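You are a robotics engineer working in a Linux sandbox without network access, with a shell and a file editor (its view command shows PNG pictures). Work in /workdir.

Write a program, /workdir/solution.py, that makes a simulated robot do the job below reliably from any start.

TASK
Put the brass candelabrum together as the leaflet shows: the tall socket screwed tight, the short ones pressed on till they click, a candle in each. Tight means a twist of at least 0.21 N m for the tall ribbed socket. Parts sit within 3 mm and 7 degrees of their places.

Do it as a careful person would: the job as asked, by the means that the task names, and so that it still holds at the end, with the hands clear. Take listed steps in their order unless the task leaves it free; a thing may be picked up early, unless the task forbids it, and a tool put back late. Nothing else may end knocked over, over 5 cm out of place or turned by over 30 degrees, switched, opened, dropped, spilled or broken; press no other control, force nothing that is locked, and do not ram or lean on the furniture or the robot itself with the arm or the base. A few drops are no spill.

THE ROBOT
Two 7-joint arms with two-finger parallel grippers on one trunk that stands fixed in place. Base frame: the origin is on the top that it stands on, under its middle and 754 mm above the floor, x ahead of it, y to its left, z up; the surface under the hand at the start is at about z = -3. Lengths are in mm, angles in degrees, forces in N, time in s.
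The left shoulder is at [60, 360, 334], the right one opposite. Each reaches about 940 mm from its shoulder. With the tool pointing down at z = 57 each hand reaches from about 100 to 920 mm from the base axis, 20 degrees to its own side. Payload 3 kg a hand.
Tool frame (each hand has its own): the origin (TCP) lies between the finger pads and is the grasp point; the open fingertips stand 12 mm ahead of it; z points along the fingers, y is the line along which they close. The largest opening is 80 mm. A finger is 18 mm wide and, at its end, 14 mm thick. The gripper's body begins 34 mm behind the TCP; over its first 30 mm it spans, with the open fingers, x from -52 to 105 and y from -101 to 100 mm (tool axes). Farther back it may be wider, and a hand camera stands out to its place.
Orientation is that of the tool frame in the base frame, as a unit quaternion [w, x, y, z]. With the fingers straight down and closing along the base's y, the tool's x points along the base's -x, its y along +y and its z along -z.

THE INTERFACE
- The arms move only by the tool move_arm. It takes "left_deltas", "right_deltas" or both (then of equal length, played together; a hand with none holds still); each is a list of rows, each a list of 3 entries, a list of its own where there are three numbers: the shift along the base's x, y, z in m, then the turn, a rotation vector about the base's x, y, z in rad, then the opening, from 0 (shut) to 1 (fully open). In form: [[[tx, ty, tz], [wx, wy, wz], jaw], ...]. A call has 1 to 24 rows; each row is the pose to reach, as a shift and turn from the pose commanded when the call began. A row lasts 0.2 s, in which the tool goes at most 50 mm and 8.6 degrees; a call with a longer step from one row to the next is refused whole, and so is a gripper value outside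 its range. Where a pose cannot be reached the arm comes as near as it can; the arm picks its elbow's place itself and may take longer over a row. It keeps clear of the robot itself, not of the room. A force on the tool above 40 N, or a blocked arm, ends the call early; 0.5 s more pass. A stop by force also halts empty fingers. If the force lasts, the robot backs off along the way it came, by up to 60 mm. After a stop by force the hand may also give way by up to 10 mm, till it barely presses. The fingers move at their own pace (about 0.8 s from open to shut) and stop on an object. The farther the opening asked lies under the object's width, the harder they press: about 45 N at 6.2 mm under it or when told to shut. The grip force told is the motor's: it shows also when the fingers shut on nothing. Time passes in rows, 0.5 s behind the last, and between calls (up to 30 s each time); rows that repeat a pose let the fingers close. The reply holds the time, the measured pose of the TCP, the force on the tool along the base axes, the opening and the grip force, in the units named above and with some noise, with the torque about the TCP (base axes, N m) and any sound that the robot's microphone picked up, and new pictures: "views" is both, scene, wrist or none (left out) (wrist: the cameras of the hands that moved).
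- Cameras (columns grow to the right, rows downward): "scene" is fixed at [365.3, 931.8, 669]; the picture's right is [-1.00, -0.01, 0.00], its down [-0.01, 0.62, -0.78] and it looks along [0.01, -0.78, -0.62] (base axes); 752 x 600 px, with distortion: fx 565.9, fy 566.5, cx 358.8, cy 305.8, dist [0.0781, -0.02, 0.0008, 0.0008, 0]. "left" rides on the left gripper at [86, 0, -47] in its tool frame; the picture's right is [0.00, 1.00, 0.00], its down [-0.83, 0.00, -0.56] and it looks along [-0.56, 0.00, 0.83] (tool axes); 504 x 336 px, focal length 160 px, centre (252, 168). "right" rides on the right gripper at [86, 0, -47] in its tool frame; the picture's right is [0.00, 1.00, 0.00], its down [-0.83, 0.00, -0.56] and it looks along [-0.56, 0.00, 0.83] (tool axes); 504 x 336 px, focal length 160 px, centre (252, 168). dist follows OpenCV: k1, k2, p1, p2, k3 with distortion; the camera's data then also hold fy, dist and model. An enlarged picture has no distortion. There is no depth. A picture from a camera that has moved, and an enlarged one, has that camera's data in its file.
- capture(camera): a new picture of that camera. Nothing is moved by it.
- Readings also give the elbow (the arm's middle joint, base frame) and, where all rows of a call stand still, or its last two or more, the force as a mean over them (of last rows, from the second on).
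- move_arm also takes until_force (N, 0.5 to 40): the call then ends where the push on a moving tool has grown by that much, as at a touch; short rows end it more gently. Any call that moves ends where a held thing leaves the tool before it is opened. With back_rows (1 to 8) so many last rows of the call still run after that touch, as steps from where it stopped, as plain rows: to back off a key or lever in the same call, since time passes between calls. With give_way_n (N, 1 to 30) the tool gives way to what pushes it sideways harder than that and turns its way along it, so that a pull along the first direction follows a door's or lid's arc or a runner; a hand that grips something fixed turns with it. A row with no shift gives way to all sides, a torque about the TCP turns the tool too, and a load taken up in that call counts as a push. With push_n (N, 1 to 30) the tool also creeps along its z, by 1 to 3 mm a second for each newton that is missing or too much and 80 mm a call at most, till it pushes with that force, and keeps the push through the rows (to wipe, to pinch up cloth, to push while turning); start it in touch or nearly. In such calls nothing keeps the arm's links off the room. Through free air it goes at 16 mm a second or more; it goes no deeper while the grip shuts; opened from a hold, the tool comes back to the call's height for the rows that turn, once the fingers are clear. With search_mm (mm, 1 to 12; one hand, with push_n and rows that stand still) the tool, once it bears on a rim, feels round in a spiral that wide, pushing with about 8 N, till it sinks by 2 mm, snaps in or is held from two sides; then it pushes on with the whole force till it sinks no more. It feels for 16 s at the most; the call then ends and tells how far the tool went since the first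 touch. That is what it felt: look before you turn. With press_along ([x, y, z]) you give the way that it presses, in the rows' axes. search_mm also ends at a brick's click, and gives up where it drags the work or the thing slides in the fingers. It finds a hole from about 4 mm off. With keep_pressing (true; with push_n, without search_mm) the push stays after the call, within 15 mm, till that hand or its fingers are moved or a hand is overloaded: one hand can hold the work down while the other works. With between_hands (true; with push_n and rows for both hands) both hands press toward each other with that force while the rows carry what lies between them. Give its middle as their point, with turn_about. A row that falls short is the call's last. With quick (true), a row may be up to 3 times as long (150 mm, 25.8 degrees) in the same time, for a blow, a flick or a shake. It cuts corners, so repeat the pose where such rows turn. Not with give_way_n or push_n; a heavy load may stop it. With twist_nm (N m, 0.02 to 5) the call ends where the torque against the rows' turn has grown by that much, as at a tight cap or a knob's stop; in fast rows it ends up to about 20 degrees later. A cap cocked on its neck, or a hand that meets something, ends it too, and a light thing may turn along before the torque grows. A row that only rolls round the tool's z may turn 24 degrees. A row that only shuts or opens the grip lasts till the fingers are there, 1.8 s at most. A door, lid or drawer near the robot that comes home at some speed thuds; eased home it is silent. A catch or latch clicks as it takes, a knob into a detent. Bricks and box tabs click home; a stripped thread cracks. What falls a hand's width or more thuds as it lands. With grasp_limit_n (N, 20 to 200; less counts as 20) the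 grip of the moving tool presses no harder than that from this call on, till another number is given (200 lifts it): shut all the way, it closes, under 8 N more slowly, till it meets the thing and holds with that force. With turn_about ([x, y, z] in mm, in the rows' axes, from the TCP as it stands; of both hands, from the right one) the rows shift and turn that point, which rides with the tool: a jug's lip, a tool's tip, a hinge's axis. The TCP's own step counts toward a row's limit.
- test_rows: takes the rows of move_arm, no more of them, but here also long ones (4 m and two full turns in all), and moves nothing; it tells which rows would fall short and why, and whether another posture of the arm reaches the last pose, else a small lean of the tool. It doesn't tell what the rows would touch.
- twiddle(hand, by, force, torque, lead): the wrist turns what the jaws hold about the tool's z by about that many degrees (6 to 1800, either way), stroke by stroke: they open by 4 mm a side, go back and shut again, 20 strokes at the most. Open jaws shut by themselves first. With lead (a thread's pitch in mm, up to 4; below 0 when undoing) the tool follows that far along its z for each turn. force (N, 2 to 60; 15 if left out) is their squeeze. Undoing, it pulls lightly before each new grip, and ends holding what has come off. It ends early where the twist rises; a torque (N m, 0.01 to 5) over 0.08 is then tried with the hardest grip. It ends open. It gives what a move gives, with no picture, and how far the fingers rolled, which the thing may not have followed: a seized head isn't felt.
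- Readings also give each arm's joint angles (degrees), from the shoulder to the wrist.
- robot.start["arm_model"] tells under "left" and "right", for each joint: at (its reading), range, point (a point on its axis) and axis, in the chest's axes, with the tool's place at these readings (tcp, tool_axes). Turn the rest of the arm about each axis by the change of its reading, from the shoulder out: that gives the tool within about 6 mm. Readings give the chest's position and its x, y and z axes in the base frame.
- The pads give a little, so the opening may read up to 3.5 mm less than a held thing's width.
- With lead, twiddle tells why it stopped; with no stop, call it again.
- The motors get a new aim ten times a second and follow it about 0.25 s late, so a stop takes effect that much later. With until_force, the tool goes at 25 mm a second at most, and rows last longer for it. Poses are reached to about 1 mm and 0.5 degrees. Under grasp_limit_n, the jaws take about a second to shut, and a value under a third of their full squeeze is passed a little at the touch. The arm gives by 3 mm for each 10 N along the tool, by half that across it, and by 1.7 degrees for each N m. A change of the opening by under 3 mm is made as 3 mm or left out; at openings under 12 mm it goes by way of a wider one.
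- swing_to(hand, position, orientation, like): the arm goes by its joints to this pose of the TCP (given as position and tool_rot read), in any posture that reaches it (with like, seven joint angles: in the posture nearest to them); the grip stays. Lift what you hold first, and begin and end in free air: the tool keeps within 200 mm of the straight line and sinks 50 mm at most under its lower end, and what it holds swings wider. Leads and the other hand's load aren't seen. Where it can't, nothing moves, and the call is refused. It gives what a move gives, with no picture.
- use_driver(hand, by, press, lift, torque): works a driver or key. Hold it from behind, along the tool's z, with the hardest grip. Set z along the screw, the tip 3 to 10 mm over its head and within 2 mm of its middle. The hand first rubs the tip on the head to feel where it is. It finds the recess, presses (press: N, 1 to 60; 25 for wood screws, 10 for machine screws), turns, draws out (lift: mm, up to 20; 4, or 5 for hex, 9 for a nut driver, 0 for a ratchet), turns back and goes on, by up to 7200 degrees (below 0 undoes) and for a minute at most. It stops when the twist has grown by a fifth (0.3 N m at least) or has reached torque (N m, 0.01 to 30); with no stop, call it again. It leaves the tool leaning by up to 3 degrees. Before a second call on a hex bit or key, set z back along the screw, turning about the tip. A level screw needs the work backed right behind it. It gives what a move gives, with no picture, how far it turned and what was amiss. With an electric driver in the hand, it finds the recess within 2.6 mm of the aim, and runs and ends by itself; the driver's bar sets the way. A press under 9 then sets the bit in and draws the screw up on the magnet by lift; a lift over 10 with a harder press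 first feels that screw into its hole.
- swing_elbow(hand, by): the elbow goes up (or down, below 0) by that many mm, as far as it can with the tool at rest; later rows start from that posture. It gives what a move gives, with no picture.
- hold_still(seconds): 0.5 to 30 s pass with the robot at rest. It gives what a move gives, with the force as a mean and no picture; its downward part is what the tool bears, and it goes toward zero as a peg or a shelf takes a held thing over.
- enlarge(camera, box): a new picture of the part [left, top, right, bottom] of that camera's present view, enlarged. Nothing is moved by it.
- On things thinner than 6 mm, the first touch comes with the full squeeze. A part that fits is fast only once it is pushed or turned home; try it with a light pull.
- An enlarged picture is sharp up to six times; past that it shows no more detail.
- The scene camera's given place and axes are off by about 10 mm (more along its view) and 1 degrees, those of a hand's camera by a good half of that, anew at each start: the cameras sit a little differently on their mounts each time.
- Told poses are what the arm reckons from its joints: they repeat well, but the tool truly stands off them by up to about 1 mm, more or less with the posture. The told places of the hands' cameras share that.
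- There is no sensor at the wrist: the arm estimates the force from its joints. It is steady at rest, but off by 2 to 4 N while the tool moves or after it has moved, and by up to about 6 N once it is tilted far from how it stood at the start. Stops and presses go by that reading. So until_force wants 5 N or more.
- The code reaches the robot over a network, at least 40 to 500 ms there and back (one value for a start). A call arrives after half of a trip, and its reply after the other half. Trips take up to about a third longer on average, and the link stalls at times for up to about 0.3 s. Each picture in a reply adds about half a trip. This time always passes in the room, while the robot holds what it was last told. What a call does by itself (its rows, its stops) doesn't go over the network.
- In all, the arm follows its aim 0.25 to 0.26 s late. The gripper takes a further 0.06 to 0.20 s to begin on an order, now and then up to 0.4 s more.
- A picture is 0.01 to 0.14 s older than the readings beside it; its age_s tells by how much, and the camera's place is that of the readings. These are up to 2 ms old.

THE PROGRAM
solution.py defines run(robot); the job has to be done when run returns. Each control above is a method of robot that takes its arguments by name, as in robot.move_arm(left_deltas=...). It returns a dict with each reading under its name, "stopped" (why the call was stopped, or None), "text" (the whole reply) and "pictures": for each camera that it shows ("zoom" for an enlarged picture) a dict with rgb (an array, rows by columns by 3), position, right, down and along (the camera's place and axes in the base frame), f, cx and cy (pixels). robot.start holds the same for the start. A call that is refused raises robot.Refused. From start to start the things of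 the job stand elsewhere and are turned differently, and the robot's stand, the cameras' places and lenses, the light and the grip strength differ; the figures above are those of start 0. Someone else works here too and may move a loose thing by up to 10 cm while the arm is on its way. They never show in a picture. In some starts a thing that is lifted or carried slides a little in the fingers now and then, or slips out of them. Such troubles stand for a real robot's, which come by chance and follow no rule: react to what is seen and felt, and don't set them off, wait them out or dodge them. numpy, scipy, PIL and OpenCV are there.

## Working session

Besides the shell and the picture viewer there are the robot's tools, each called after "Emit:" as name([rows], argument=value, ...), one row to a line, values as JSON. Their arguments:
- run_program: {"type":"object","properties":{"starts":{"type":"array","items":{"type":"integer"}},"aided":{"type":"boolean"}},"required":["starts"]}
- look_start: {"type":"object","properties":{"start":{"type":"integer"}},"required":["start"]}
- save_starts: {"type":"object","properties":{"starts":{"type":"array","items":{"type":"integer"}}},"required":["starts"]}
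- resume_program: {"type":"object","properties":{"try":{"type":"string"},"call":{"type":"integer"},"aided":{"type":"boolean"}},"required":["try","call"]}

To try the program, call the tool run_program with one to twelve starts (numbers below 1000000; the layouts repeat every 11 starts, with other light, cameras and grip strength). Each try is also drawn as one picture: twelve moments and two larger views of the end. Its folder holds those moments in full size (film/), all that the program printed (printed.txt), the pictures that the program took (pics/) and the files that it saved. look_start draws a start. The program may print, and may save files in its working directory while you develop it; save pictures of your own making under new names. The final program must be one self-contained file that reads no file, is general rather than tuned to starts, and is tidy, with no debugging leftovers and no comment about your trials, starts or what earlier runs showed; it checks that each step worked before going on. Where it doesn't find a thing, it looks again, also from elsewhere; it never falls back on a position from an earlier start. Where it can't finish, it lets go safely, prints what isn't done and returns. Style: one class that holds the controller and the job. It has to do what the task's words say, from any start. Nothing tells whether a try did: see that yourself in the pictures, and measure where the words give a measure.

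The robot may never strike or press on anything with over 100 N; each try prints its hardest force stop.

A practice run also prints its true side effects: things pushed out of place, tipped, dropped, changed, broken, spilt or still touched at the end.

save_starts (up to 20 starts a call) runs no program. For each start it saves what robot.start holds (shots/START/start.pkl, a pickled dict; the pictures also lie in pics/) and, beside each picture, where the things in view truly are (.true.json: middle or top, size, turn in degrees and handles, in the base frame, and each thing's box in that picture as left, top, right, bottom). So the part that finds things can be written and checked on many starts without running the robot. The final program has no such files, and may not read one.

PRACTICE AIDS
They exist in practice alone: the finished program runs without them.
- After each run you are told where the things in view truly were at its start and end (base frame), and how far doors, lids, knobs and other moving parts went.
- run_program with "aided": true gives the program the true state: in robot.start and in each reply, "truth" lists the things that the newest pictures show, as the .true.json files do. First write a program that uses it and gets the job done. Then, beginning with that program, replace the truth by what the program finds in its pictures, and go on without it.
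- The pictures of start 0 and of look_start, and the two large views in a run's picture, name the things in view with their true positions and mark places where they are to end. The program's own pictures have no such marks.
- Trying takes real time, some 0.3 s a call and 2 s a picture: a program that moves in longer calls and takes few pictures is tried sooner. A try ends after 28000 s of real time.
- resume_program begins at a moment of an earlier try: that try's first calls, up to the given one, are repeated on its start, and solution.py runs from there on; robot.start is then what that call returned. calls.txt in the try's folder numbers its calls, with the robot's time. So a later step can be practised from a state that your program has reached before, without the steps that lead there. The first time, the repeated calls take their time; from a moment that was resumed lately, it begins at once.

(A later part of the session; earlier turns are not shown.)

```bash
cd /workdir && cat src/d_arms.py src/e_job.py src/f_control.py
```

```text
# -------------------------------------------------------------------------------------- arms
# For keeping clear of things, a hand and an arm are balls (x, y, z, radius), their margin included.

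FINGER_BALLS = np.array([(x, y, z, 4) for x in (-5.5, 0, 5.5) for y, z in
                         ((4, 8), (10.5, 8), (4, 3), (10.5, 3), (4, -2), (11, -3), (14.5, -9), (18.5, -15), (22, -21))]
                        + [(x, 19, -29, 9) for x in (-3, 3)])
BODY_BALLS = np.array([(0, y, -49, 19) for y in np.linspace(-88, 88, 17)]
                      + [(x, y, -40, 8) for x in (-10, 10) for y in (-7, 0, 7)]
                      + [(0, y, z, 27) for y in np.linspace(-80, 80, 7) for z in (-64, -84)]
                      + [(-38, y, z, 20) for y in (-8, 8) for z in (-62, -82)]
                      + [(x, y, z, 15) for x, z in ((86, -57), (95, -70)) for y in (-9, 9)]
                      + [(72, 0, -84, 16), (50, 0, -96, 16)]
                      + [(0, 0, z, 56) for z in (-135, -170, -205, -225)])


def hand_balls(opening):
    finger = FINGER_BALLS + (0, opening / 2, 0, 0)
    return np.vstack([finger, finger * (1, -1, 1, 1), BODY_BALLS])


def load_balls(kind, grip):
    """Balls round a held part, in the tool's frame."""
    form = SHAPES[kind]
    radius = form.half.min()
    centres = lattice(form.half - radius, max(form.half.max() - radius, 1) / np.ceil(form.half.max() / radius))
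    if kind == "pan":
        centres = centres[np.linalg.norm(centres, axis=1) < form.radius - 3]
    return np.c_[carry(grip, centres + form.middle), np.full(len(centres), 1.3 * radius)]


def placed(balls, tools):
    return balls[:, :3] @ np.swapaxes(tools[:, :3, :3], 1, 2) + tools[:, None, :3, 3]


def kinematics(model, joints):
    """Points on the joints' axes, the axes and the tool's pose, for each row of joint angles."""
    links, points, axes = np.tile(model.chest, (len(joints), 1, 1)), [], []
    for point, axis, angles in zip(model.point, model.axis, np.radians(joints - model.at).T):
        points.append(links[:, :3, :3] @ point + links[:, :3, 3])
        axes.append(links[:, :3, :3] @ axis)
        links[:, :3, :3] = links[:, :3, :3] @ Rotation.from_rotvec(np.outer(angles, axis)).as_matrix()
        links[:, :3, 3] = points[-1] - links[:, :3, :3] @ point
    return np.stack(points, 1), np.stack(axes, 1), links @ frame(model.tcp, model.tool_axes.T)


def link_balls(model, joints):
    """Centres of balls of 65 mm radius along the upper arm, and along the elbow and forearm."""
    points, axes, _ = (np.swapaxes(part, 0, 1) for part in kinematics(model, joints))
    forearm = axes[4] * np.sign((model.point[3] - model.point[4]) @ model.axis[4])
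    inward = -axes[5] * np.sign(model.axis[5, 1] * model.point[0, 1])
    upper = [points[1] + s * axes[1] for s in (-65, 65)]
    upper += [points[1] + s * (points[2] - points[1]) for s in (0.25, 0.5, 0.75)]
    lower = [points[3] + s * axes[3] for s in (-45, 45)] + [points[4] + s * forearm for s in (0, 160, 250, 330)]
    lower += [points[4] + s * forearm + bulge * inward for s, bulge in ((0, 70), (80, 70), (160, 55))]
    return np.stack(upper, 1), np.stack(lower, 1)


def follow(model, joints, goals, rounds):
    """Joint angles that reach the goals by the least motion, as the robot finds them, and what is missed."""
    for _ in range(rounds):
        points, axes, tools = kinematics(model, joints)
        jacobian = np.concatenate([np.cross(axes, tools[:, None, :3, 3] - points) / 1000, axes], 2)
        miss = twist_between(tools, goals) / (1000, 1000, 1000, 1, 1, 1)
        normal = np.swapaxes(jacobian, 1, 2) @ jacobian + 1e-5 * np.eye(6)
        step = np.degrees(jacobian @ np.linalg.solve(normal, miss[..., None]))[..., 0]
        joints = joints + step / np.maximum(1, np.abs(step).max(1, keepdims=True) / 15)
    return joints, np.linalg.norm(miss, axis=1)


def postures(model, goals):
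    """Joint angles with the elbow up for each goal, and how many degrees they stay from the joints' ends."""
    away = goals[:, :3, 3] - 200 * goals[:, :3, 2] - carry(model.chest, model.point[0])
    joints = np.tile([0.0, 15, 0, 135, 0, 30, 0], (len(goals), 1))
    joints[:, 0] = heading(away.T) * model.axis[0, 2]
    relative = np.swapaxes(kinematics(model, joints)[2], 1, 2) @ goals
    roll = heading([relative[:, 0, 0] + relative[:, 1, 1], relative[:, 1, 0] - relative[:, 0, 1]])
    joints[:, 6] = roll * (model.axis[6] @ model.tool_axes[2])
    joints, miss = follow(model, joints, goals, 14)
    joints[:, 6] = (joints[:, 6] - model.range[6].mean() + 180) % 360 + model.range[6].mean() - 180
    return joints, np.where(miss < 0.003, leeway(model, joints), -1.0)


def leeway(model, joints):
    return np.minimum(joints - model.range[:, 0], model.range[:, 1] - joints).min(-1)


# ------------------------------------------------------------------------------------- parts
# count: how many there are; rests: the tilts at which it can lie; holds: heights of the pads on its axis, each
# with the width that the fingers meet there; lean: how far the hand may lean from its axis while it is fitted.

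PARTS = {
    "column": Record(count=1, rests=(0, 92.5, 180), holds=((69, 32), (29, 35)), lean=60),
    "arm": Record(count=2, rests=(0,), holds=((12.5, 32),), lean=15),
    "ball": Record(count=1, rests=(0, 54, 90, 180), holds=((15, 36),), lean=60),
    "pan": Record(count=5, rests=(0, 90, 180), holds=((11.5, 44), (12.7, 44), (13.8, 44), (-4.8, 44)), lean=35),
    "tall socket": Record(count=1, rests=(0, 90, 180), holds=((44, 30), (22, 33)), lean=0),
    "short socket": Record(count=4, rests=(0, 90, 180), holds=((30, 30), (23, 30)), lean=60),
    "candle": Record(count=5, rests=(0, 90), holds=((76, 21), (62, 21)), lean=60),
}
LEANS = (0, 15, 25, 35, 45, 52, 60, 75, 90, 105, 120, 135)
PROPPED = 24  # the tilt of a low part that rests on a tray's edge
PAD = frame(-3 * Z)  # the TCP, seen from the middle of the pads
TIGHT = 0.21  # N m
TRIES = 6
PLAY = 8  # the fingers open by so much more than a part's width
CUP = 24  # how deep a candle stands in its socket
DRAG = 35  # how far a part is slid out of a corner
FLAT = ("table", "tray")
WORK_AREA = np.array((260, 90, 0)), (290, 600, 0)
CAMERA = frame((86, 0, -47), np.transpose([Y, (-0.8264, 0, -0.5631), (-0.5631, 0, 0.8264)]))
FOCUS, PICTURE = 160, np.array((504, 336))
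STATIONS = [(420, 300, 350, -170, 0), (430, 380, 350, -10, 34), (330, 120, 350, 45, 18)]


def resting(kind, place, tilt, yaw):
    """The pose of a part that lies, tilted and turned, with its middle over a place."""
    form, lean = SHAPES[kind], turn(X, tilt)
    corners = np.array([(0, -r, z) for _, profile in form.lathes for r, z in profile]) - form.middle
    return frame(place - carry(lean, corners)[:, 2].min() * Z) @ turn(Z, yaw) @ lean @ frame(-form.middle)


@lru_cache(None)
def grips(kind, variant=0):
    """The ways to hold a part: its pose in the tool's frame, the width between the fingers and the hand's lean.

    A skew grip lets a lying part swivel as it likes, so it serves only to carry it with the same side up.
    The variants are turned and shifted a little, for narrow spots.
    """
    form, ways = SHAPES[kind], []
    spin, tip, aside, up = np.random.default_rng(variant).uniform(-1, 1, 4) * (7.5, 6, 4.5, 3) * bool(variant)
    pad = PAD @ frame(min(form.radius - 13.5, 0) * Z)  # a thin part lies nearer to the fingertips
    for (rank, (height, width)), lean in product(enumerate(PARTS[kind].holds), LEANS + tuple(-a for a in LEANS[1:])):
        tool = turn(Z, spin) @ pointing((aside, 0, height + up * min(abs(lean) / 35, 1)), 0, lean + tip) @ pad
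        ways.append(Record(pose=inverse(tool), width=width, lean=abs(lean), skew=False, cost=rank / 2 + abs(lean) / 40))
    if "socket" in kind:
        for yaw, tilt in product((yaw for yaw in range(0, 360, 15) if yaw % 180 != 90), range(-45, 46, 15)):
            tool = frame(form.middle) @ turn(X, -90) @ pointing(up * Z, yaw + spin, tilt + tip) @ PAD
            width = 4 * np.ceil(np.abs(tool[:3, 1]) @ form.half / 2)
            ways.append(Record(pose=inverse(tool), width=width, lean=180, skew=True, cost=5 if yaw % 180 else 3))
    return [way for way in ways if (room(BODY_BALLS[:, :3], [thing(kind, way.pose)]) > BODY_BALLS[:, 3]).all()]


def spins(kind):
    """The turns that leave a part looking the same."""
    flips = [np.eye(4)] + [frame(SHAPES[kind].height * Z) @ turn(X, 180)] * (kind == "ball")
    return np.array([flip @ turn(Z, angle) for flip in flips for angle in range(0, 360, 180 if kind == "arm" else 15)])


class Assembler:
    """The controller of both arms, what it knows of the table, and the job.

    A step that did not work raises RuntimeError; the job then looks again and tries anew.
    """

    def __init__(self, robot):
        self.robot = robot
        self.arms = []
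        for name in ("left", "right"):
            model = Record(**{key: np.array(value, float) for key, value in robot.start["arm_model"][name].items()})
            model.chest = frame(robot.start["chest position"], np.transpose(robot.start["chest axes"]))
            side = np.sign(model.point[0, 1])
            self.arms.append(Record(name=name, model=model, side=side, mount=np.eye(4), jaw=80.0, held=None, grip=None,
                                    rest=pointing((430, 660 * side, 420), 40 * side, 0), resting=False, body=[],
                                    barred=None))
        self.fixtures = [thing("post", np.eye(4))]
        self.fixtures += [thing(kind, frame(arm.model.point[0] * (1, 1, 0)))
                          for arm in self.arms for kind in ("arm base", "arm guard")]
        self.loose, self.built, self.clicked = [], [], False
        self.read(robot.start)

    # ------------------------------------------------------------------------------ moving

    def read(self, reply):
        for arm in self.arms:
            if f"{arm.name}_position" in reply:
                axes = Rotation.from_quat(np.roll(reply[f"{arm.name}_tool_rot"], -1)).as_matrix()
                arm.pose = frame(reply[f"{arm.name}_position"], axes)
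                arm.joints = np.array(reply[f"{arm.name}_joint angles"])
                arm.force, arm.torque = (np.array(reply[f"{arm.name}_{key}"]) for key in ("force", "ft_torque"))
                arm.opening = reply[f"{arm.name}_opening"]
        self.clicked |= any(sound in str(reply.get("heard")) for sound in ("snap", "click"))
        return reply

    def rows(self, arm, poses):
        twists = twist_between(arm.pose, np.array(poses))
        for before, rotation in zip(twists[:, 3:], twists[1:, 3:]):
            if before @ rotation < -4:  # past half a turn: go on the same way round
                rotation -= 2 * np.pi * unit(rotation)
        return {f"{arm.name}_deltas": [[(t[:3] / 1000).tolist(), t[3:].tolist(), arm.jaw / 80] for t in twists]}

    def play(self, arm, poses, **options):
        """Moves through the poses, one a row, and gives the last reply; only a stop that was asked for is allowed."""
        for first in range(0, len(poses), 24):
            some = poses[first:first + 24]
            reply = self.read(self.robot.move_arm(**self.rows(arm, some), **options))
            stop = reply["stopped"]
            if arm.held and (arm.opening < 5 or "left the tool" in str(stop)):
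                lost, arm.held = arm.held, None
                raise RuntimeError(f"the {lost.kind} slipped out of the hand")
            if any("out of reach" in key for key in reply) and apart(arm.pose, some[-1]) > 3.5:
                raise RuntimeError("the arm fell short of its goal")
            if stop and (not options or "limit" in stop):
                raise RuntimeError(stop)
            if stop:
                break
        return reply

    def glide(self, arm, goal, step=12.0, **options):
        """Moves straight to the goal, and tells whether the hand was stopped on the way."""
        return bool(self.play(arm, line(arm.pose, goal, step), **options)["stopped"])

    def set_jaw(self, arm, opening):
        arm.jaw = float(np.clip(opening, 0, 80))
        self.play(arm, [arm.pose] * 3)

    def things(self, *but):
        return [item for item in self.fixtures + self.built + self.loose if item not in but]

    @staticmethod
    def bulk(arm):
        """Balls round a hand as it is now, with what it holds."""
        load = [load_balls(arm.held.kind, arm.grip)] if arm.held else []
        return np.vstack([hand_balls(max(arm.opening, arm.jaw))] + load)

    def gaps(self, arm, tools, balls, joints=None, ignore=()):
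        """For each tool pose, how far (up to 25 mm) each ball and, with joints, the arm stays from everything."""
        centres, radii, own = placed(balls, tools), balls[:, 3], np.zeros((len(tools), 0))
        if joints is not None:
            upper, lower = link_balls(arm.model, joints)
            body = placed(BODY_BALLS, tools)[:, :, None]
            own = (np.linalg.norm(body - upper[:, None], axis=3).min(2) - BODY_BALLS[:, 3] - 65).min(1, initial=25)
            centres, radii = np.concatenate([centres, lower], 1), np.r_[radii, np.full(lower.shape[1], 65)]
        things = self.things(*ignore) + [part for other in self.arms if other is not arm for part in other.body]
        return np.c_[room(centres, things, radii + 25) - radii, own]

    def clearance(self, arm, tools, balls, joints=None, ignore=()):
        return self.gaps(arm, np.array(tools), balls, joints, ignore).min(1)

    def ease(self, arm, tools, balls, ignore=()):
        """A cost for standing in each pose: low with room and far from the joints' ends, infinite if impossible."""
        cost = np.full(len(tools), np.inf)
        for some in np.array_split(np.arange(len(tools)), 1 + len(tools) // 500):
            some = some[self.clearance(arm, tools[some], balls, ignore=ignore) > 1]
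            if len(some):
                joints, spare = postures(arm.model, tools[some])
                gaps = self.gaps(arm, tools[some], balls, joints, ignore)
                good = (spare > 2) & (gaps.min(1) > 1)
                cost[some[good]] = (15 / spare[good] + 3 * np.linalg.norm(1 / gaps[good] - 1 / 25, axis=1)
                                    + np.abs(joints - arm.joints)[good].max(1) / 300)
        return cost

    def arches(self, arm, goal, balls):
        """Ways to the goal that follow the joints' straight way, lifted to several heights."""
        end = postures(arm.model, goal[None])[0][0]
        share = np.linspace(0, 1, 8 + int(np.abs(end - arm.joints).max() / 3))
        course = kinematics(arm.model, arm.joints + np.outer(share, end - arm.joints))[2]
        errors = twist_between(course[[0, -1]], np.array([arm.pose, goal]))
        course = np.array([nudged(pose, (1 - s, s) @ errors) for pose, s in zip(course, share)])
        lowest = (placed(balls, course)[..., 2] - balls[:, 3]).min(1)
        far = np.linalg.norm((goal - arm.pose)[:2, 3]) > 120
        floors = [z for z in (60, 130, 200, 270, 340) if z > lowest.min() and (z > 100 or not far)]
        if not far or lowest.min() > 130:
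            yield course
        for floor, rise, fall in product(floors, (1e-6, 0.35), (1e-6, 0.35)):
            lifted = course.copy()
            ramp = np.clip(np.minimum((share + 1e-6) / rise, (1 + 1e-6 - share) / fall), 0, 1)
            lifted[:, 2, 3] += np.maximum(floor - lowest, 0) * ramp
            yield np.array([arm.pose] + line(arm.pose, lifted[0], 10) + list(lifted[1:]) + line(lifted[-1], goal, 10))

    def route(self, arm, goal, beyond=()):
        """The rows of a free way to the goal, slow where it is narrow, from where the poses beyond are in reach."""
        balls = self.bulk(arm)
        least = min(2, self.clearance(arm, [arm.pose, goal], balls).min() - 1)
        ways = []
        for way in self.arches(arm, goal, balls):
            gaps = ndimage.minimum_filter1d(self.clearance(arm, way, balls), 3)[1:]
            if gaps.min() > least:
                moves = np.linalg.norm(twist_between(way[:-1], way[1:]).reshape(-1, 2, 3), axis=2)
                rows = np.maximum(moves @ (1, 100) / np.clip(2 * gaps, 6, 40), np.degrees(moves[:, 1]) / 7.5) + 1e-6
                ways.append((rows @ (1 + 20 / np.maximum(gaps, 1)), way, np.r_[0, np.cumsum(rows)]))
        for _, way, times in sorted(ways, key=lambda entry: entry[0]):
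            marks = np.interp(np.linspace(0, times[-1], int(times[-1]) + 2)[1:-1], times, np.arange(len(way)))
            poses = [nudged(way[int(m)], m % 1 * twist_between(way[int(m)], way[int(m) + 1])) for m in marks] + [goal]
            if self.can_follow(arm, poses + list(beyond)):
                return poses
        return None

    def can_follow(self, arm, poses):
        """Whether the joints stay in their ranges and the arm stays clear on the way through the poses."""
        if poses[-1] is arm.barred:
            return False
        joints = [arm.joints[None]]
        for pose in poses:
            joints.append(follow(arm.model, joints[-1], pose, 3)[0])
        joints = np.vstack(joints)
        spare = leeway(arm.model, joints)
        gaps = self.clearance(arm, [arm.pose] + poses, BODY_BALLS, joints)
        if spare.min() < min(1.5, spare[0] - 0.2) or gaps.min() < min(0, gaps[0] - 1):
            return False
        reply = self.robot.test_rows(**self.rows(arm, poses[::-(len(poses) // 24 + 1)][::-1]))
        if "no clear posture" in reply["text"] and poses[-1] is not arm.rest:
            arm.barred = poses[-1]
        return not any("would fall short" in key for key in reply)

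    def travel(self, arm, goal, beyond=()):
        """Takes the hand to the goal, with the other arm out of the way; tells whether there was a way."""
        for other in self.arms:
            if other is not arm and goal is not arm.rest:
                self.rest(other)
        self.raise_elbow(arm)
        poses = self.route(arm, goal, beyond)
        if poses:
            arm.resting = False
            self.play(arm, poses)
        return bool(poses)

    def raise_elbow(self, arm):
        """Brings the elbow back up where it has strayed, if the hand has room."""
        elbows = kinematics(arm.model, np.vstack([arm.joints, postures(arm.model, arm.pose[None])[0]]))[0][:, 3]
        strayed = np.linalg.norm(elbows[0] - elbows[1]) > 70 and elbows[0, 2] < elbows[1, 2] - 3
        if strayed and self.clearance(arm, [arm.pose], hand_balls(arm.opening))[0] > 10:
            with suppress(self.robot.Refused):
                self.read(self.robot.swing_elbow(hand=arm.name, by=200))

    def back_off(self, arm):
        """Moves the hand a step, in the direction in which it gains the most room."""
        goals = np.array([shifted(arm.pose, 25 * way) for way in unit(lattice((1, 1, 1), 1)) if way.any()])
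        joints = follow(arm.model, np.tile(arm.joints, (len(goals), 1)), goals, 4)[0]
        gaps = np.c_[self.gaps(arm, goals, self.bulk(arm), joints), 2 * leeway(arm.model, joints)]
        least = min(2, self.clearance(arm, [arm.pose], self.bulk(arm))[0] - 1)
        for goal in goals[np.argsort(np.exp(-gaps / 8).sum(1) - goals[:, 2, 3] / 100)]:
            poses = line(arm.pose, goal, 4)
            if self.clearance(arm, poses, self.bulk(arm)).min() > least and self.can_follow(arm, poses):
                self.play(arm, poses, until_force=12)
                return

    def rest(self, arm):
        """Takes an arm aside and notes the room that it takes up there."""
        for attempt in range(TRIES):
            if arm.resting:
                return
            if attempt and not self.travel(arm, pointing((450, 330 * arm.side, 380), 0, 0)):
                self.back_off(arm)
            arm.resting = self.travel(arm, arm.rest)
            centres = np.vstack([*np.concatenate(link_balls(arm.model, arm.joints[None]), 1),
                                 carry(arm.pose, lattice((50, 50, 0), 50) - 50 * Z)])
            arm.body = [Record(form=shape(rods=[(centre, centre, 80) for centre in centres]), pose=np.eye(4))]
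        if not arm.resting:
            raise RuntimeError(f"the {arm.name} arm finds no way out")
```

```bash
cd /workdir && cat src/g_seeing.py src/h_survey.py src/i_search.py
```

```text
    # ------------------------------------------------------------------------------ seeing

    def view(self, arm, picture):
        told = frame(picture["position"], np.transpose([picture[key] for key in ("right", "down", "along")]))
        fingers = [arm.pose @ np.diag((1, side, 1, 1)) @ frame(arm.opening / 2 * Y) for side in (-1, 1)]
        return Record(rgb=cv2.GaussianBlur(picture["rgb"], (0, 0), 0.8), f=picture["f"], cx=picture["cx"],
                      cy=picture["cy"], arm=arm, tool=arm.pose, told=told, pose=told @ arm.mount, fields={},
                      blinds=[thing("finger", pose) for pose in fingers])

    def look(self, arm, point, span):
        """An enlarged view that shows span mm round a point, from top to bottom."""
        x, y, z = carry(inverse(arm.pose @ CAMERA @ arm.mount), point)
        half = np.clip(round(FOCUS * span / 4 / max(z, 20)), 14, 84) * np.array((3, 2))
        centre = np.clip(np.round(PICTURE / 2 + FOCUS * np.array((x, y)) / max(z, 20)), half, PICTURE - half)
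        reply = self.robot.enlarge(camera=arm.name, box=np.r_[centre - half, centre + half].astype(int).tolist())
        return self.view(arm, reply["pictures"]["zoom"])

    def glances(self, arm, point, span):
        """Views of a point from a step to either side, past what the hand holds."""
        home, balls, views = arm.pose, self.bulk(arm), []
        least = min(4, self.clearance(arm, [home], balls)[0] - 0.5)
        for side in (1, -1):
            for aside, up in ((32, 0), (32, 25), (20, 25)):
                poses = line(home, shifted(home, up * Z) @ frame(side * aside * Y), 11)
                if self.clearance(arm, poses, balls).min() > least and self.can_follow(arm, poses):
                    self.play(arm, line(arm.pose, home, 11) * bool(views) + poses)
                    views.append(self.look(arm, point, span))
                    break
        self.glide(arm, home)
        return views if len(views) == 2 else views + [self.look(arm, point, span)]

    def panorama(self, arm):
        """A sharp view of all that the camera shows above the fingers, joined from six enlarged ones."""
        tiles = [[self.robot.enlarge(camera=arm.name, box=(np.tile(PICTURE // 3, 2) * (i, j, i + 1, j + 1)).tolist())
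                  ["pictures"]["zoom"] for i in range(3)] for j in range(2)]
        whole = np.vstack([np.hstack([tile["rgb"] for tile in row]) for row in tiles])
        return self.view(arm, dict(tiles[0][0], rgb=whole))

    def overlook(self, arm, stations):
        """Panoramas from high over the table; stations are given for the left side."""
        poses = (pointing((x, y * arm.side, z), yaw * arm.side, tilt) for x, y, z, yaw, tilt in stations)
        return [self.panorama(arm) for pose in poses if self.travel(arm, pose)]

    def find_furniture(self, wide, near):
        """Finds the cameras' true mounts, the trays, the foot, the rack and the leaflet."""
        for view in near:
            view.marks, view.blinds = [thing("finger edges", finger.pose) for finger in view.blinds], []
            offsets = lattice((24, 24, 24), 2)
            best = offsets[match(view.marks, [view], (), offsets, 1.5).argmax()]
            view.arm.mount = inverse(view.told) @ shifted(view.told, -best)
            log("coarse mount", view.arm.mount[:3, 3])  #D
        for view in wide + near:
            view.pose = view.told @ view.arm.mount

        def best(kind, places, yaws, reach, grain):
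            guesses = [thing(kind, place @ turn(Z, yaw)) for place in places for yaw in yaws]
            return best_matches(guesses, wide, (), lattice(reach, grain), grain)[0]

        trays = [best("tray", [frame((310, y, -4))], range(-45, 45, 4), (150, 200, 0), 8) for y in (350, -200)]
        self.foot = best("foot", [frame((300, 70, -4))], [0], (200, 250, 0), 5)
        align(wide, near, trays + [self.foot], (14, 9, 5))
        log("coarse", [(t.score, t.pose[:3, 3], heading(t.pose[:3, 0])) for t in trays + [self.foot]])  #D
        align(wide, near, trays + [self.foot], (3, 2))
        level = self.foot.pose[2, 3]
        sides = [tray.pose @ turn(Z, yaw) @ frame((0, 100, 11)) for tray in trays for yaw in (0, 90, 180, 270)]
        rack = best("full rack", sides, (-3, 0, 3), (40, 40, 0), 3)
        leaflet = best("leaflet", [frame((520, 0, level))], range(-45, 46, 3), (150, 200, 0), 8)
        for item in (rack, leaflet):
            fit([item], wide, (), (10, 5, 2), (8, 8, 1), (0, 0, 3))
        for tray, side in zip(trays, (1, -1)):
            tray.pose[2, 3] += 0.8  # its rounded edges show lower than its top
            self.fixtures.append(thing("clutter", tray.pose @ frame(side * (SHAPES["tray"].radius + 510) * Y)))
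        self.trays, self.built = trays, [self.foot]
        self.fixtures += trays + [thing("table", frame(level * Z)), thing("rack", rack.pose),
                                  thing("leaflet room", leaflet.pose)]
        candles = [thing("candle", rack.pose @ frame(x * X)) for x in RACK_HOLES]
        self.loose = [candle for candle in candles if fit([candle], wide, candles + self.screens()) > 0.45]
        show("furniture", wide[1::3], trays + [self.foot, rack, leaflet])  #D

    def survey(self):
        """Looks over the table with both hands and finds everything on it."""
        unknown = [thing("clutter", frame((600, y, 0))) for y in (-600, 0, 600)]
        self.fixtures += unknown
        wide, near = [], []
        for arm in self.arms:
            arm.jaw = 40.0
            self.glide(arm, shifted(arm.pose, (400 - arm.pose[2, 3]) * Z), 40)
        for arm in self.arms[::-1]:
            wide += self.overlook(arm, STATIONS)
            near.append(self.look(arm, arm.pose[:3, 3], 100))
        self.rest(self.arms[0])
        self.find_furniture(wide, near)
        self.fixtures = [item for item in self.fixtures if item not in unknown]
        self.search(wide, *WORK_AREA)

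    def screens(self, *but):
        """The things that can hide a part."""
        return [item for item in self.things(*but) if item.kind not in FLAT + ("clutter", "arm guard")]

    def ground(self, places):
        """The height of the table or tray under each place."""
        gaps = np.array([np.abs(carry(inverse(tray.pose), places))[..., :2].max(-1) for tray in self.trays])
        heights = np.array([tray.pose[2, 3] for tray in self.trays])
        return heights[gaps.argmin(0)] + SHAPES["tray"].height * (gaps.min(0) < SHAPES["tray"].radius)

    def missing(self):
        known = [item.kind for item in self.loose + self.built + [arm.held for arm in self.arms if arm.held]]
        return [kind for kind, part in PARTS.items() if known.count(kind) < part.count]

    def refit(self, item, views):
        """Corrects the pose of a loose part by the views, and gives the share of its edges that they bear out."""
        others = self.screens(item)
        score = fit([item], views, others, (4, 2, 1), (3, 3, 1.5), (5, 5, 8))
        place = np.r_[middle(item)[:2], self.ground(middle(item))]
        for tilt in PARTS[item.kind].rests:
            flat = resting(item.kind, place, tilt, heading(item.pose[:3, 2]) + 90)
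            if angle_between(flat[:3, 2], item.pose[:3, 2]) < 5 and abs(flat[2, 3] - item.pose[2, 3]) < 3:
                item.pose = flat @ turn(Z, heading(item.pose[:3, 0] @ flat[:3, :3]))
                return fit([item], views, others, (1.5, 1), (2, 2, 0.5), (0.1, 0.1, 3))
        return score

    def identify(self, place, views, kinds):
        """The part of one of these kinds that the views show near a place, if there is one."""
        views = [view for view in views if project(view, place)[2]
                 and not hidden(place[None] + 10 * Z, view.pose[:3, 3], self.screens() + view.blinds)[0]]
        views = sorted(views, key=lambda view: np.linalg.norm(view.pose[:3, 3] - place))[:4]
        if len(views) < 2:
            return None
        heights = set(np.round(self.ground(place + lattice((20, 20, 0), 20))))
        found = []
        for kind in kinds:
            grain, reach = (2.5, 20) if kind == "arm" else (1.8, 9 + 0.6 * SHAPES[kind].half.max())
            for tilt in PARTS[kind].rests + (PROPPED,) * (kind in ("ball", "pan") and len(heights) > 1):
                yaws = range(0, 180, 3) if kind == "arm" else range(0, 360, 15 if tilt % 180 else 360)
                guesses = [thing(kind, resting(kind, np.r_[place[:2], z], tilt, yaw)) for z in heights for yaw in yaws]
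                found += best_matches(guesses, views[:3], (), lattice((reach, reach, 0), grain + 0.2), grain)[:2]
        enough = max(0.3, max(item.score for item in found) - 0.2)
        for item in found:
            item.score = (item.score + 3 * self.refit(item, views)) / 4 if item.score > enough else 0
        best = max(found, key=lambda item: item.score)
        log("identify", place, best.kind, "%.2f" % best.score, middle(best), best.pose[:3, 2])  #D
        return best if best.score > 0.48 and room(middle(best), self.screens()) > 5 else None

    def search(self, views, centre, reach):
        """Adds the missing parts that the views show within reach of a place."""
        grid = centre + lattice(reach, 3).reshape(2 * (reach[0] // 3) + 1, -1, 3)
        grid[..., 2] = self.ground(grid) + 8
        for white in {kind == "candle" for kind in self.missing()}:
            for _, place in blobs(views, grid, self.screens(), white):
                kinds = [kind for kind in self.missing() if (kind == "candle") == white]
                if kinds and room(place, self.screens()) > 8:
                    item = self.identify(place, views, kinds)
                    self.loose += [item] if item else []

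    def look_around(self, place, count=3):
        """Panoramas of a place from several sides, by the arm that is nearer."""
        arm = min(self.arms, key=lambda arm: bool(arm.held) + abs(arm.model.point[0, 1] - place[1]) / 2000)
        tools = [pointing((0, 0, 0), yaw, tilt) for yaw in range(0, 360, 30) for tilt in (-15, 5, 30, 55)]
        aims = [CAMERA @ turn(X, angle) @ frame(far * Z) for angle in (0, 20) for far in (220, 300, 400)]
        tools = np.array([shifted(tool, place - (tool @ aim)[:3, 3]) for tool in tools for aim in aims])
        sights = (tools @ CAMERA)[:, :3, 3] - place
        ring = place + lattice((30, 30, 0), 30) + 10 * Z
        cost = self.ease(arm, tools, self.bulk(arm) + (0, 0, 0, 20)) + np.linalg.norm(sights, axis=1) / 100
        cost += [8 * hidden(ring, place + sight, self.screens()).mean() for sight in sights]
        cost[tools[:, 2, 3] < 150] = np.inf
        views = []
        while len(views) < count and np.isfinite(cost.min()):
            best = cost.argmin()
            if self.travel(arm, tools[best]):
                views.append(self.panorama(arm))
                cost += np.maximum(45 - angle_between(sights, sights[best]), 0) / 6
            cost[best] = np.inf
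        return views

    def review(self, views, centre, reach):
        """Forgets the loose parts that are not where the views should show them, and searches for what is missing."""
        for item in list(self.loose):
            point = middle(item)
            good = [view for view in views if project(view, point)[2]
                    and not hidden(point[None], view.pose[:3, 3], self.screens(item) + view.blinds)[0]]
            if len(good) > 1 and (np.abs(point - centre) < reach)[:2].all() and self.refit(item, good) < 0.45:
                log("gone", item.kind, point)  #D
                self.loose.remove(item)
        self.search(views, centre, reach)
        show("review", views[:2], self.loose, self.screens())  #D
```

```bash
cd /workdir && cat src/j_hands.py
```

```text
    # ---------------------------------------------------------------------------- handling

    def stances(self, arm, kind, poses, ways, ignore, lift=20):
        """Tool poses that hold a part in each pose, by each grip and from each side, and what they cost.

        The hand must be free to draw back from there, and to rise by lift.
        """
        spun = np.array(poses)[:, None, None] @ spins(kind)
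        tools = spun @ inverse(np.array([way.pose for way in ways]))[:, None]
        levers = (tools - spun @ frame(SHAPES[kind].middle))[..., :2, 3]
        tilts = angle_between(tools[..., :3, 2], -Z)
        widths, skew, cost = np.array([(way.width, way.skew, way.cost) for way in ways]).T[..., None]
        cost = cost + (tilts / 35) ** 2
        cost[(tilts > 66) | (np.linalg.norm(levers, axis=-1) > 25) | (skew > 0) & (spun[..., 2, 1] < 0.97)] = np.inf
        for (back, up, weight), width in product(((0, 0, 1), (25, 0, 0), (55, 0, 0.3), (0, lift, 0.3)), set(widths.flat)):
            alive = np.isfinite(cost) & (widths == width)
            moved = frame(up * Z) @ tools[alive] @ frame(-back * Z)
            cost[alive] += (weight + 0.01) * self.ease(arm, moved, hand_balls(width + PLAY), ignore)
        return tools, cost

    def plans(self, items, goals, onward=0.0, lean=180, variants=1):
        """The ways to take one of the parts and set it into one of the goal poses; onward is what each goal adds."""
        kind, found = items[0].kind, []
        ways = [way for variant in range(variants) for way in grips(kind, variant) if way.lean <= lean]
        for arm in self.arms if len(goals) else ():
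            setting = {}
            for item in items:
                tools, taking = (part[0] for part in self.stances(arm, kind, [item.pose], ways, [item]))
                usable = [w for w in np.argsort(taking.min(1))[:12] if np.isfinite(taking[w].min())]
                new = [w for w in usable if w not in setting]
                if new:
                    setting.update(zip(new, self.stances(arm, kind, goals, [ways[w] for w in new], (), 50)[1].min(2).T))
                for w in usable:
                    costs = setting[w] + onward
                    found += [Record(cost=taking[w, s] + costs.min(), arm=arm, item=item, tool=tools[w, s], way=ways[w],
                                     goals=[goals[g] for g in np.argsort(costs)[:np.isfinite(costs).sum()]])
                              for s in np.argsort(taking[w])[:2]]
        return sorted((plan for plan in found if np.isfinite(plan.cost)), key=lambda plan: plan.cost)[:12]

    def stopovers(self, kind, targets=(), avoid=()):
        """Poses on free spots of the trays, and what it costs to take a part on from each, to the targets if given."""
        spots = np.vstack([carry(tray.pose, lattice((105, 105, 0), 21) + tray.form.height * Z) for tray in self.trays])
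        space = room(spots + 15 * Z, self.screens(), 90) - SHAPES[kind].half[0]
        cost = 100 / np.maximum(space, 1) + 300 / np.maximum(room(spots + 80 * Z, self.screens(), 150), 1)
        cost[space < 25] = np.inf
        for place in [self.foot.pose[:3, 3], *avoid]:
            cost += np.maximum(240 - np.linalg.norm(spots - place, axis=1), 0) / 15
        poses = []
        for _ in range(6):
            spot = spots[cost.argmin()]
            if np.isfinite(cost.min()):
                poses += [resting(kind, spot, tilt, yaw) for tilt in PARTS[kind].rests if tilt == 0 or 80 < tilt < 100
                          for yaw in range(0, 360, 45 if tilt else 360)]
            cost += np.maximum(150 - np.linalg.norm(spots - spot, axis=1), 0) / 40
        if not poses:
            return [], 0.0
        ways = [way for way in grips(kind) if not way.skew]
        stance = np.hstack([self.stances(arm, kind, poses, ways, ())[1].min(2) for arm in self.arms])
        ending = np.tile([0 if way.lean <= PARTS[kind].lean else np.inf for way in ways], 2)
        if len(targets):
            ending += np.hstack([self.stances(arm, kind, targets, ways, (), 50)[1].min((0, 2)) for arm in self.arms])
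        onward = np.full(len(poses), np.inf)
        for _ in range(3):
            onward = (stance + np.minimum(ending, (stance + onward[:, None]).min(0))).min(1) + 3
        return poses, onward

    def in_the_way(self, items):
        """The loose neighbours to clear away so that one of the parts can be grasped, and that part."""
        options = []
        for item, arm in product(items, self.arms):
            ways = grips(item.kind)
            tools, cost = (part[0] for part in self.stances(arm, item.kind, [item.pose], ways, self.loose))
            for w, s in np.argwhere(np.isfinite(cost)):
                balls = hand_balls(ways[w].width + PLAY)
                swept = placed(balls, np.array([shifted(tools[w, s], 20 * Z)]
                                               + [tools[w, s] @ frame(-back * Z) for back in (0, 25, 55)]))
                others = [other for other in self.loose
                          if other is not item and (room(swept, [other], 60) - balls[:, 3]).min() < 2]
                options += [(cost[w, s] + 15 * len(others), others, item)] * bool(others)
        return min(options, key=lambda option: option[0], default=(0, [], None))[1:]

    def approach(self, arm, hover, beyond, point, span):
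        """Comes to the hover pose by way of a higher one beside it; gives a view from there, or None without a way."""
        away = unit(hover[:3, 3] - beyond[:3, 3])
        firsts = np.array([shifted(hover, back * away) @ frame(aside * Y)
                           for back, aside in ((45, 50), (45, -50), (25, 30), (25, -30), (25, 0))])
        balls = self.bulk(arm)
        least = min(4, self.clearance(arm, [hover], balls)[0] - 0.5)
        cost = self.ease(arm, firsts, balls) + (0, 0, 1, 1, 3)
        for best in np.argsort(cost)[:np.isfinite(cost).sum()]:
            down = line(firsts[best], hover, 12)
            if self.clearance(arm, down, balls).min() > least and self.travel(arm, firsts[best], down + [beyond]):
                view = self.look(arm, point, span)
                self.glide(arm, hover)
                return view
        return None

    def reach(self, plan):
        """Brings the fingers to a part as planned, by a fresh look at it; tells whether there was a way."""
        arm, item = plan.arm, plan.item
        log("plan", item.kind, arm.name, "%.1f" % plan.cost, plan.tool[:3, 3], "z", plan.tool[:3, 2], "x", plan.tool[:3, 0], "lean", plan.way.lean, "to", plan.goals[0][:3, 3], plan.goals[0][:3, 2])  #D
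        item.pose, hold = plan.tool @ plan.way.pose, inverse(plan.way.pose)
        load = load_balls(item.kind, plan.way.pose)
        back = frame(min(np.min(load[:, 2] - load[:, 3]) - 20, -20) * Z)
        arm.jaw = plan.way.width + PLAY
        sight = middle(item), 2 * item.form.half.max() + 40
        first = self.approach(arm, plan.tool @ back, plan.tool, *sight)
        if not first:
            return False
        views = [first, self.look(arm, *sight)]
        score = self.refit(item, views)
        log("refit %.2f" % score, middle(item) - sight[0], item.pose[:3, 2])  #D
        show("take " + item.kind, views, [item], self.screens())  #D
        if score < 0.45:
            self.loose.remove(item)
            raise RuntimeError(f"the {item.kind} is not where it was")
        tool = item.pose @ hold
        self.glide(arm, tool @ back, 5)
        if self.glide(arm, tool, 4, until_force=8):
            if apart(arm.pose, tool) > 3:
                raise RuntimeError(f"the fingers met something on their way to the {item.kind}")
            self.glide(arm, shifted(arm.pose, Z))
        return True

    def take(self, plans):
        """Picks up a part by the first of the plans to which there is a way, and gives that plan."""
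        plan = next(filter(self.reach, plans), None)
        if plan:
            arm, item, way = plan.arm, plan.item, plan.way
            self.set_jaw(arm, 0)
            if not (2 * item.form.radius - 4 if way.skew else way.width) - 4.5 < arm.opening < way.width + 2.5:
                raise RuntimeError(f"the fingers did not close on the {item.kind}")
            self.loose.remove(item)
            arm.held, arm.grip, arm.skew = item, inverse(arm.pose) @ item.pose, way.skew
            self.withdraw(arm)
        return plan

    def drag(self, items):
        """Slides a low part into the open under the shut fingertips; tells whether one of them could be reached."""
        plans, steps = [], np.array([turn(Z, yaw)[:3, 0] for yaw in range(0, 360, 15)])
        for item in (item for item in items if middle(item)[2] < self.ground(middle(item)) + 22):
            fronts = middle(item) + item.form.radius * steps
            free = room(fronts + DRAG * steps + 25 * Z, [each for each in self.things(item) if each.kind not in FLAT])
            free *= self.ground(fronts + DRAG * steps) < self.ground(fronts - 3 * steps) + 2
            free *= np.abs(steps @ np.cross(item.pose[:3, 2], Z)) < 0.3  # it would roll
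            step = steps[np.argmax(free + 0.1 * ndimage.uniform_filter1d(free, 7, mode="wrap"))]
            rims = carry(item.pose, edges(item.form, carry(inverse(item.pose), middle(item) + 300 * Z), 2)[0])
            top = rims[np.argmax(rims @ (Z + 0.3 * step))] - 4 * step
            tools = np.array([pointing(top, yaw, tilt) @ frame((9 * np.sign(tilt), 0, -12))
                              for yaw in range(0, 360, 15) for tilt in range(-30, 55, 6)])
            for arm in self.arms:
                cost = sum(self.ease(arm, moved, hand_balls(0), [item])
                           for moved in (tools, tools @ frame(-25 * Z), frame(DRAG * step - 5 * Z) @ tools))
                plans += [Record(cost=cost[i], arm=arm, item=item, tool=tools[i], step=DRAG * step,
                                 goals=[item.pose],  #D
                                 way=Record(pose=inverse(tools[i]) @ item.pose, width=-PLAY, lean=0))
                          for i in np.argsort(cost)[:6] if np.isfinite(cost[i]) and free.max() > 0]
        plan = next(filter(self.reach, sorted(plans, key=lambda plan: plan.cost)), None)
        if plan:
            arm, item = plan.arm, plan.item
            rows = [arm.pose] * 5 + line(arm.pose, shifted(arm.pose, plan.step), 2)
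            self.play(arm, rows, push_n=8, press_along=[0, 0, -1])
            self.withdraw(arm)
            self.loose.remove(item)
            self.recover()
        return bool(plan)

    def withdraw(self, arm):
        """Lifts a held part till it is free, or draws the empty hand back till it is."""
        way = Z if arm.held else -arm.pose[:3, 2]
        poses = [shifted(arm.pose, far * way) for far in range(20, 170, 10)]
        balls = load_balls(arm.held.kind, arm.grip) if arm.held else np.vstack([hand_balls(0), self.bulk(arm)])
        balls = balls[balls[:, 2] > -10] if not arm.held else balls
        self.glide(arm, poses[np.argmax(self.clearance(arm, poses, balls) > 8)], 8)

    def measure_grip(self, arm):
        """Finds how the held part sits between the fingers now."""
        item = thing(arm.held.kind, arm.grip)
        view = self.look(arm, carry(arm.pose, middle(item)), 2 * item.form.half.max() + 35)
        for each in [view] + view.blinds:
            each.pose = inverse(arm.pose) @ each.pose
        item.pose[1, 3] -= middle(item)[1]
        guesses = [thing(item.kind, turn(Y, angle) @ item.pose) for angle in range(-24, 25, 4)]
        guesses = [item] + best_matches(guesses, [view], (), lattice((10, 0, 14), 1), 1)[:2]
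        for guess in guesses:
            guess.score = fit([guess], [view], (), (3, 1.5, 1), (2, 0.3, 2), (0.5, 4, 4 if item.kind == "arm" else 0.5))
        item.score += 0.04
        best = max(guesses, key=lambda guess: guess.score)
        log("grip", np.array([g.score for g in guesses]), twist_between(arm.grip, best.pose) * np.repeat((1, 57.3), 3))  #D
        show("grip " + item.kind, [view], [best])  #D
        if best.score < 0.35:
            raise RuntimeError(f"the {item.kind} is not seen in the hand")
        arm.grip = best.pose

    def bring(self, arm, targets, tip=None):
        """Carries the held part over one of the targets, or over their tip; gives that target as turned, and a view."""
        way = Record(pose=arm.grip, width=arm.opening + 1, skew=arm.skew, cost=0)
        tools, cost = self.stances(arm, arm.held.kind, targets, [way], (), 50)
        tools, cost = tools.reshape(-1, 4, 4), (cost + 2 * np.arange(len(targets))[:, None, None]).ravel()
        for best in np.argsort(cost)[:min(np.isfinite(cost).sum(), 8)]:
            target = tools[best] @ arm.grip
            hover = shifted(tools[best], 15 * Z if tip is None else (tip[2] + 12 - target[2, 3]) * Z)
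            log("bring %.1f" % cost[best], tools[best][:3, 3], tools[best][:3, 2], tools[best][:3, 0])  #D
            view = self.approach(arm, hover, tools[best], target[:3, 3] if tip is None else tip - 10 * Z, 80)
            if view:
                return target, view
        raise RuntimeError(f"there is no way to bring the {arm.held.kind} to its place")

    def let_go(self, arm):
        """Opens the fingers and draws them back; the part is loose again, where the hand left it."""
        item, arm.held = arm.held, None
        item.pose = arm.pose @ arm.grip
        self.loose.append(item)
        self.set_jaw(arm, arm.opening + PLAY + 1)
        self.withdraw(arm)
        return item

    def set_down(self, arm, targets):
        """Stands or lays the held part on a tray."""
        target, _ = self.bring(arm, targets)
        if not arm.skew:
            self.measure_grip(arm)
        tool = target @ inverse(arm.grip)
        self.glide(arm, shifted(tool, 5 * Z), 5)
        self.glide(arm, shifted(tool, -3 * Z), 1, until_force=5)
        log("down", twist_between(tool, arm.pose) * np.repeat((1, 57.3), 3))  #D
        self.let_go(arm).pose = target
```

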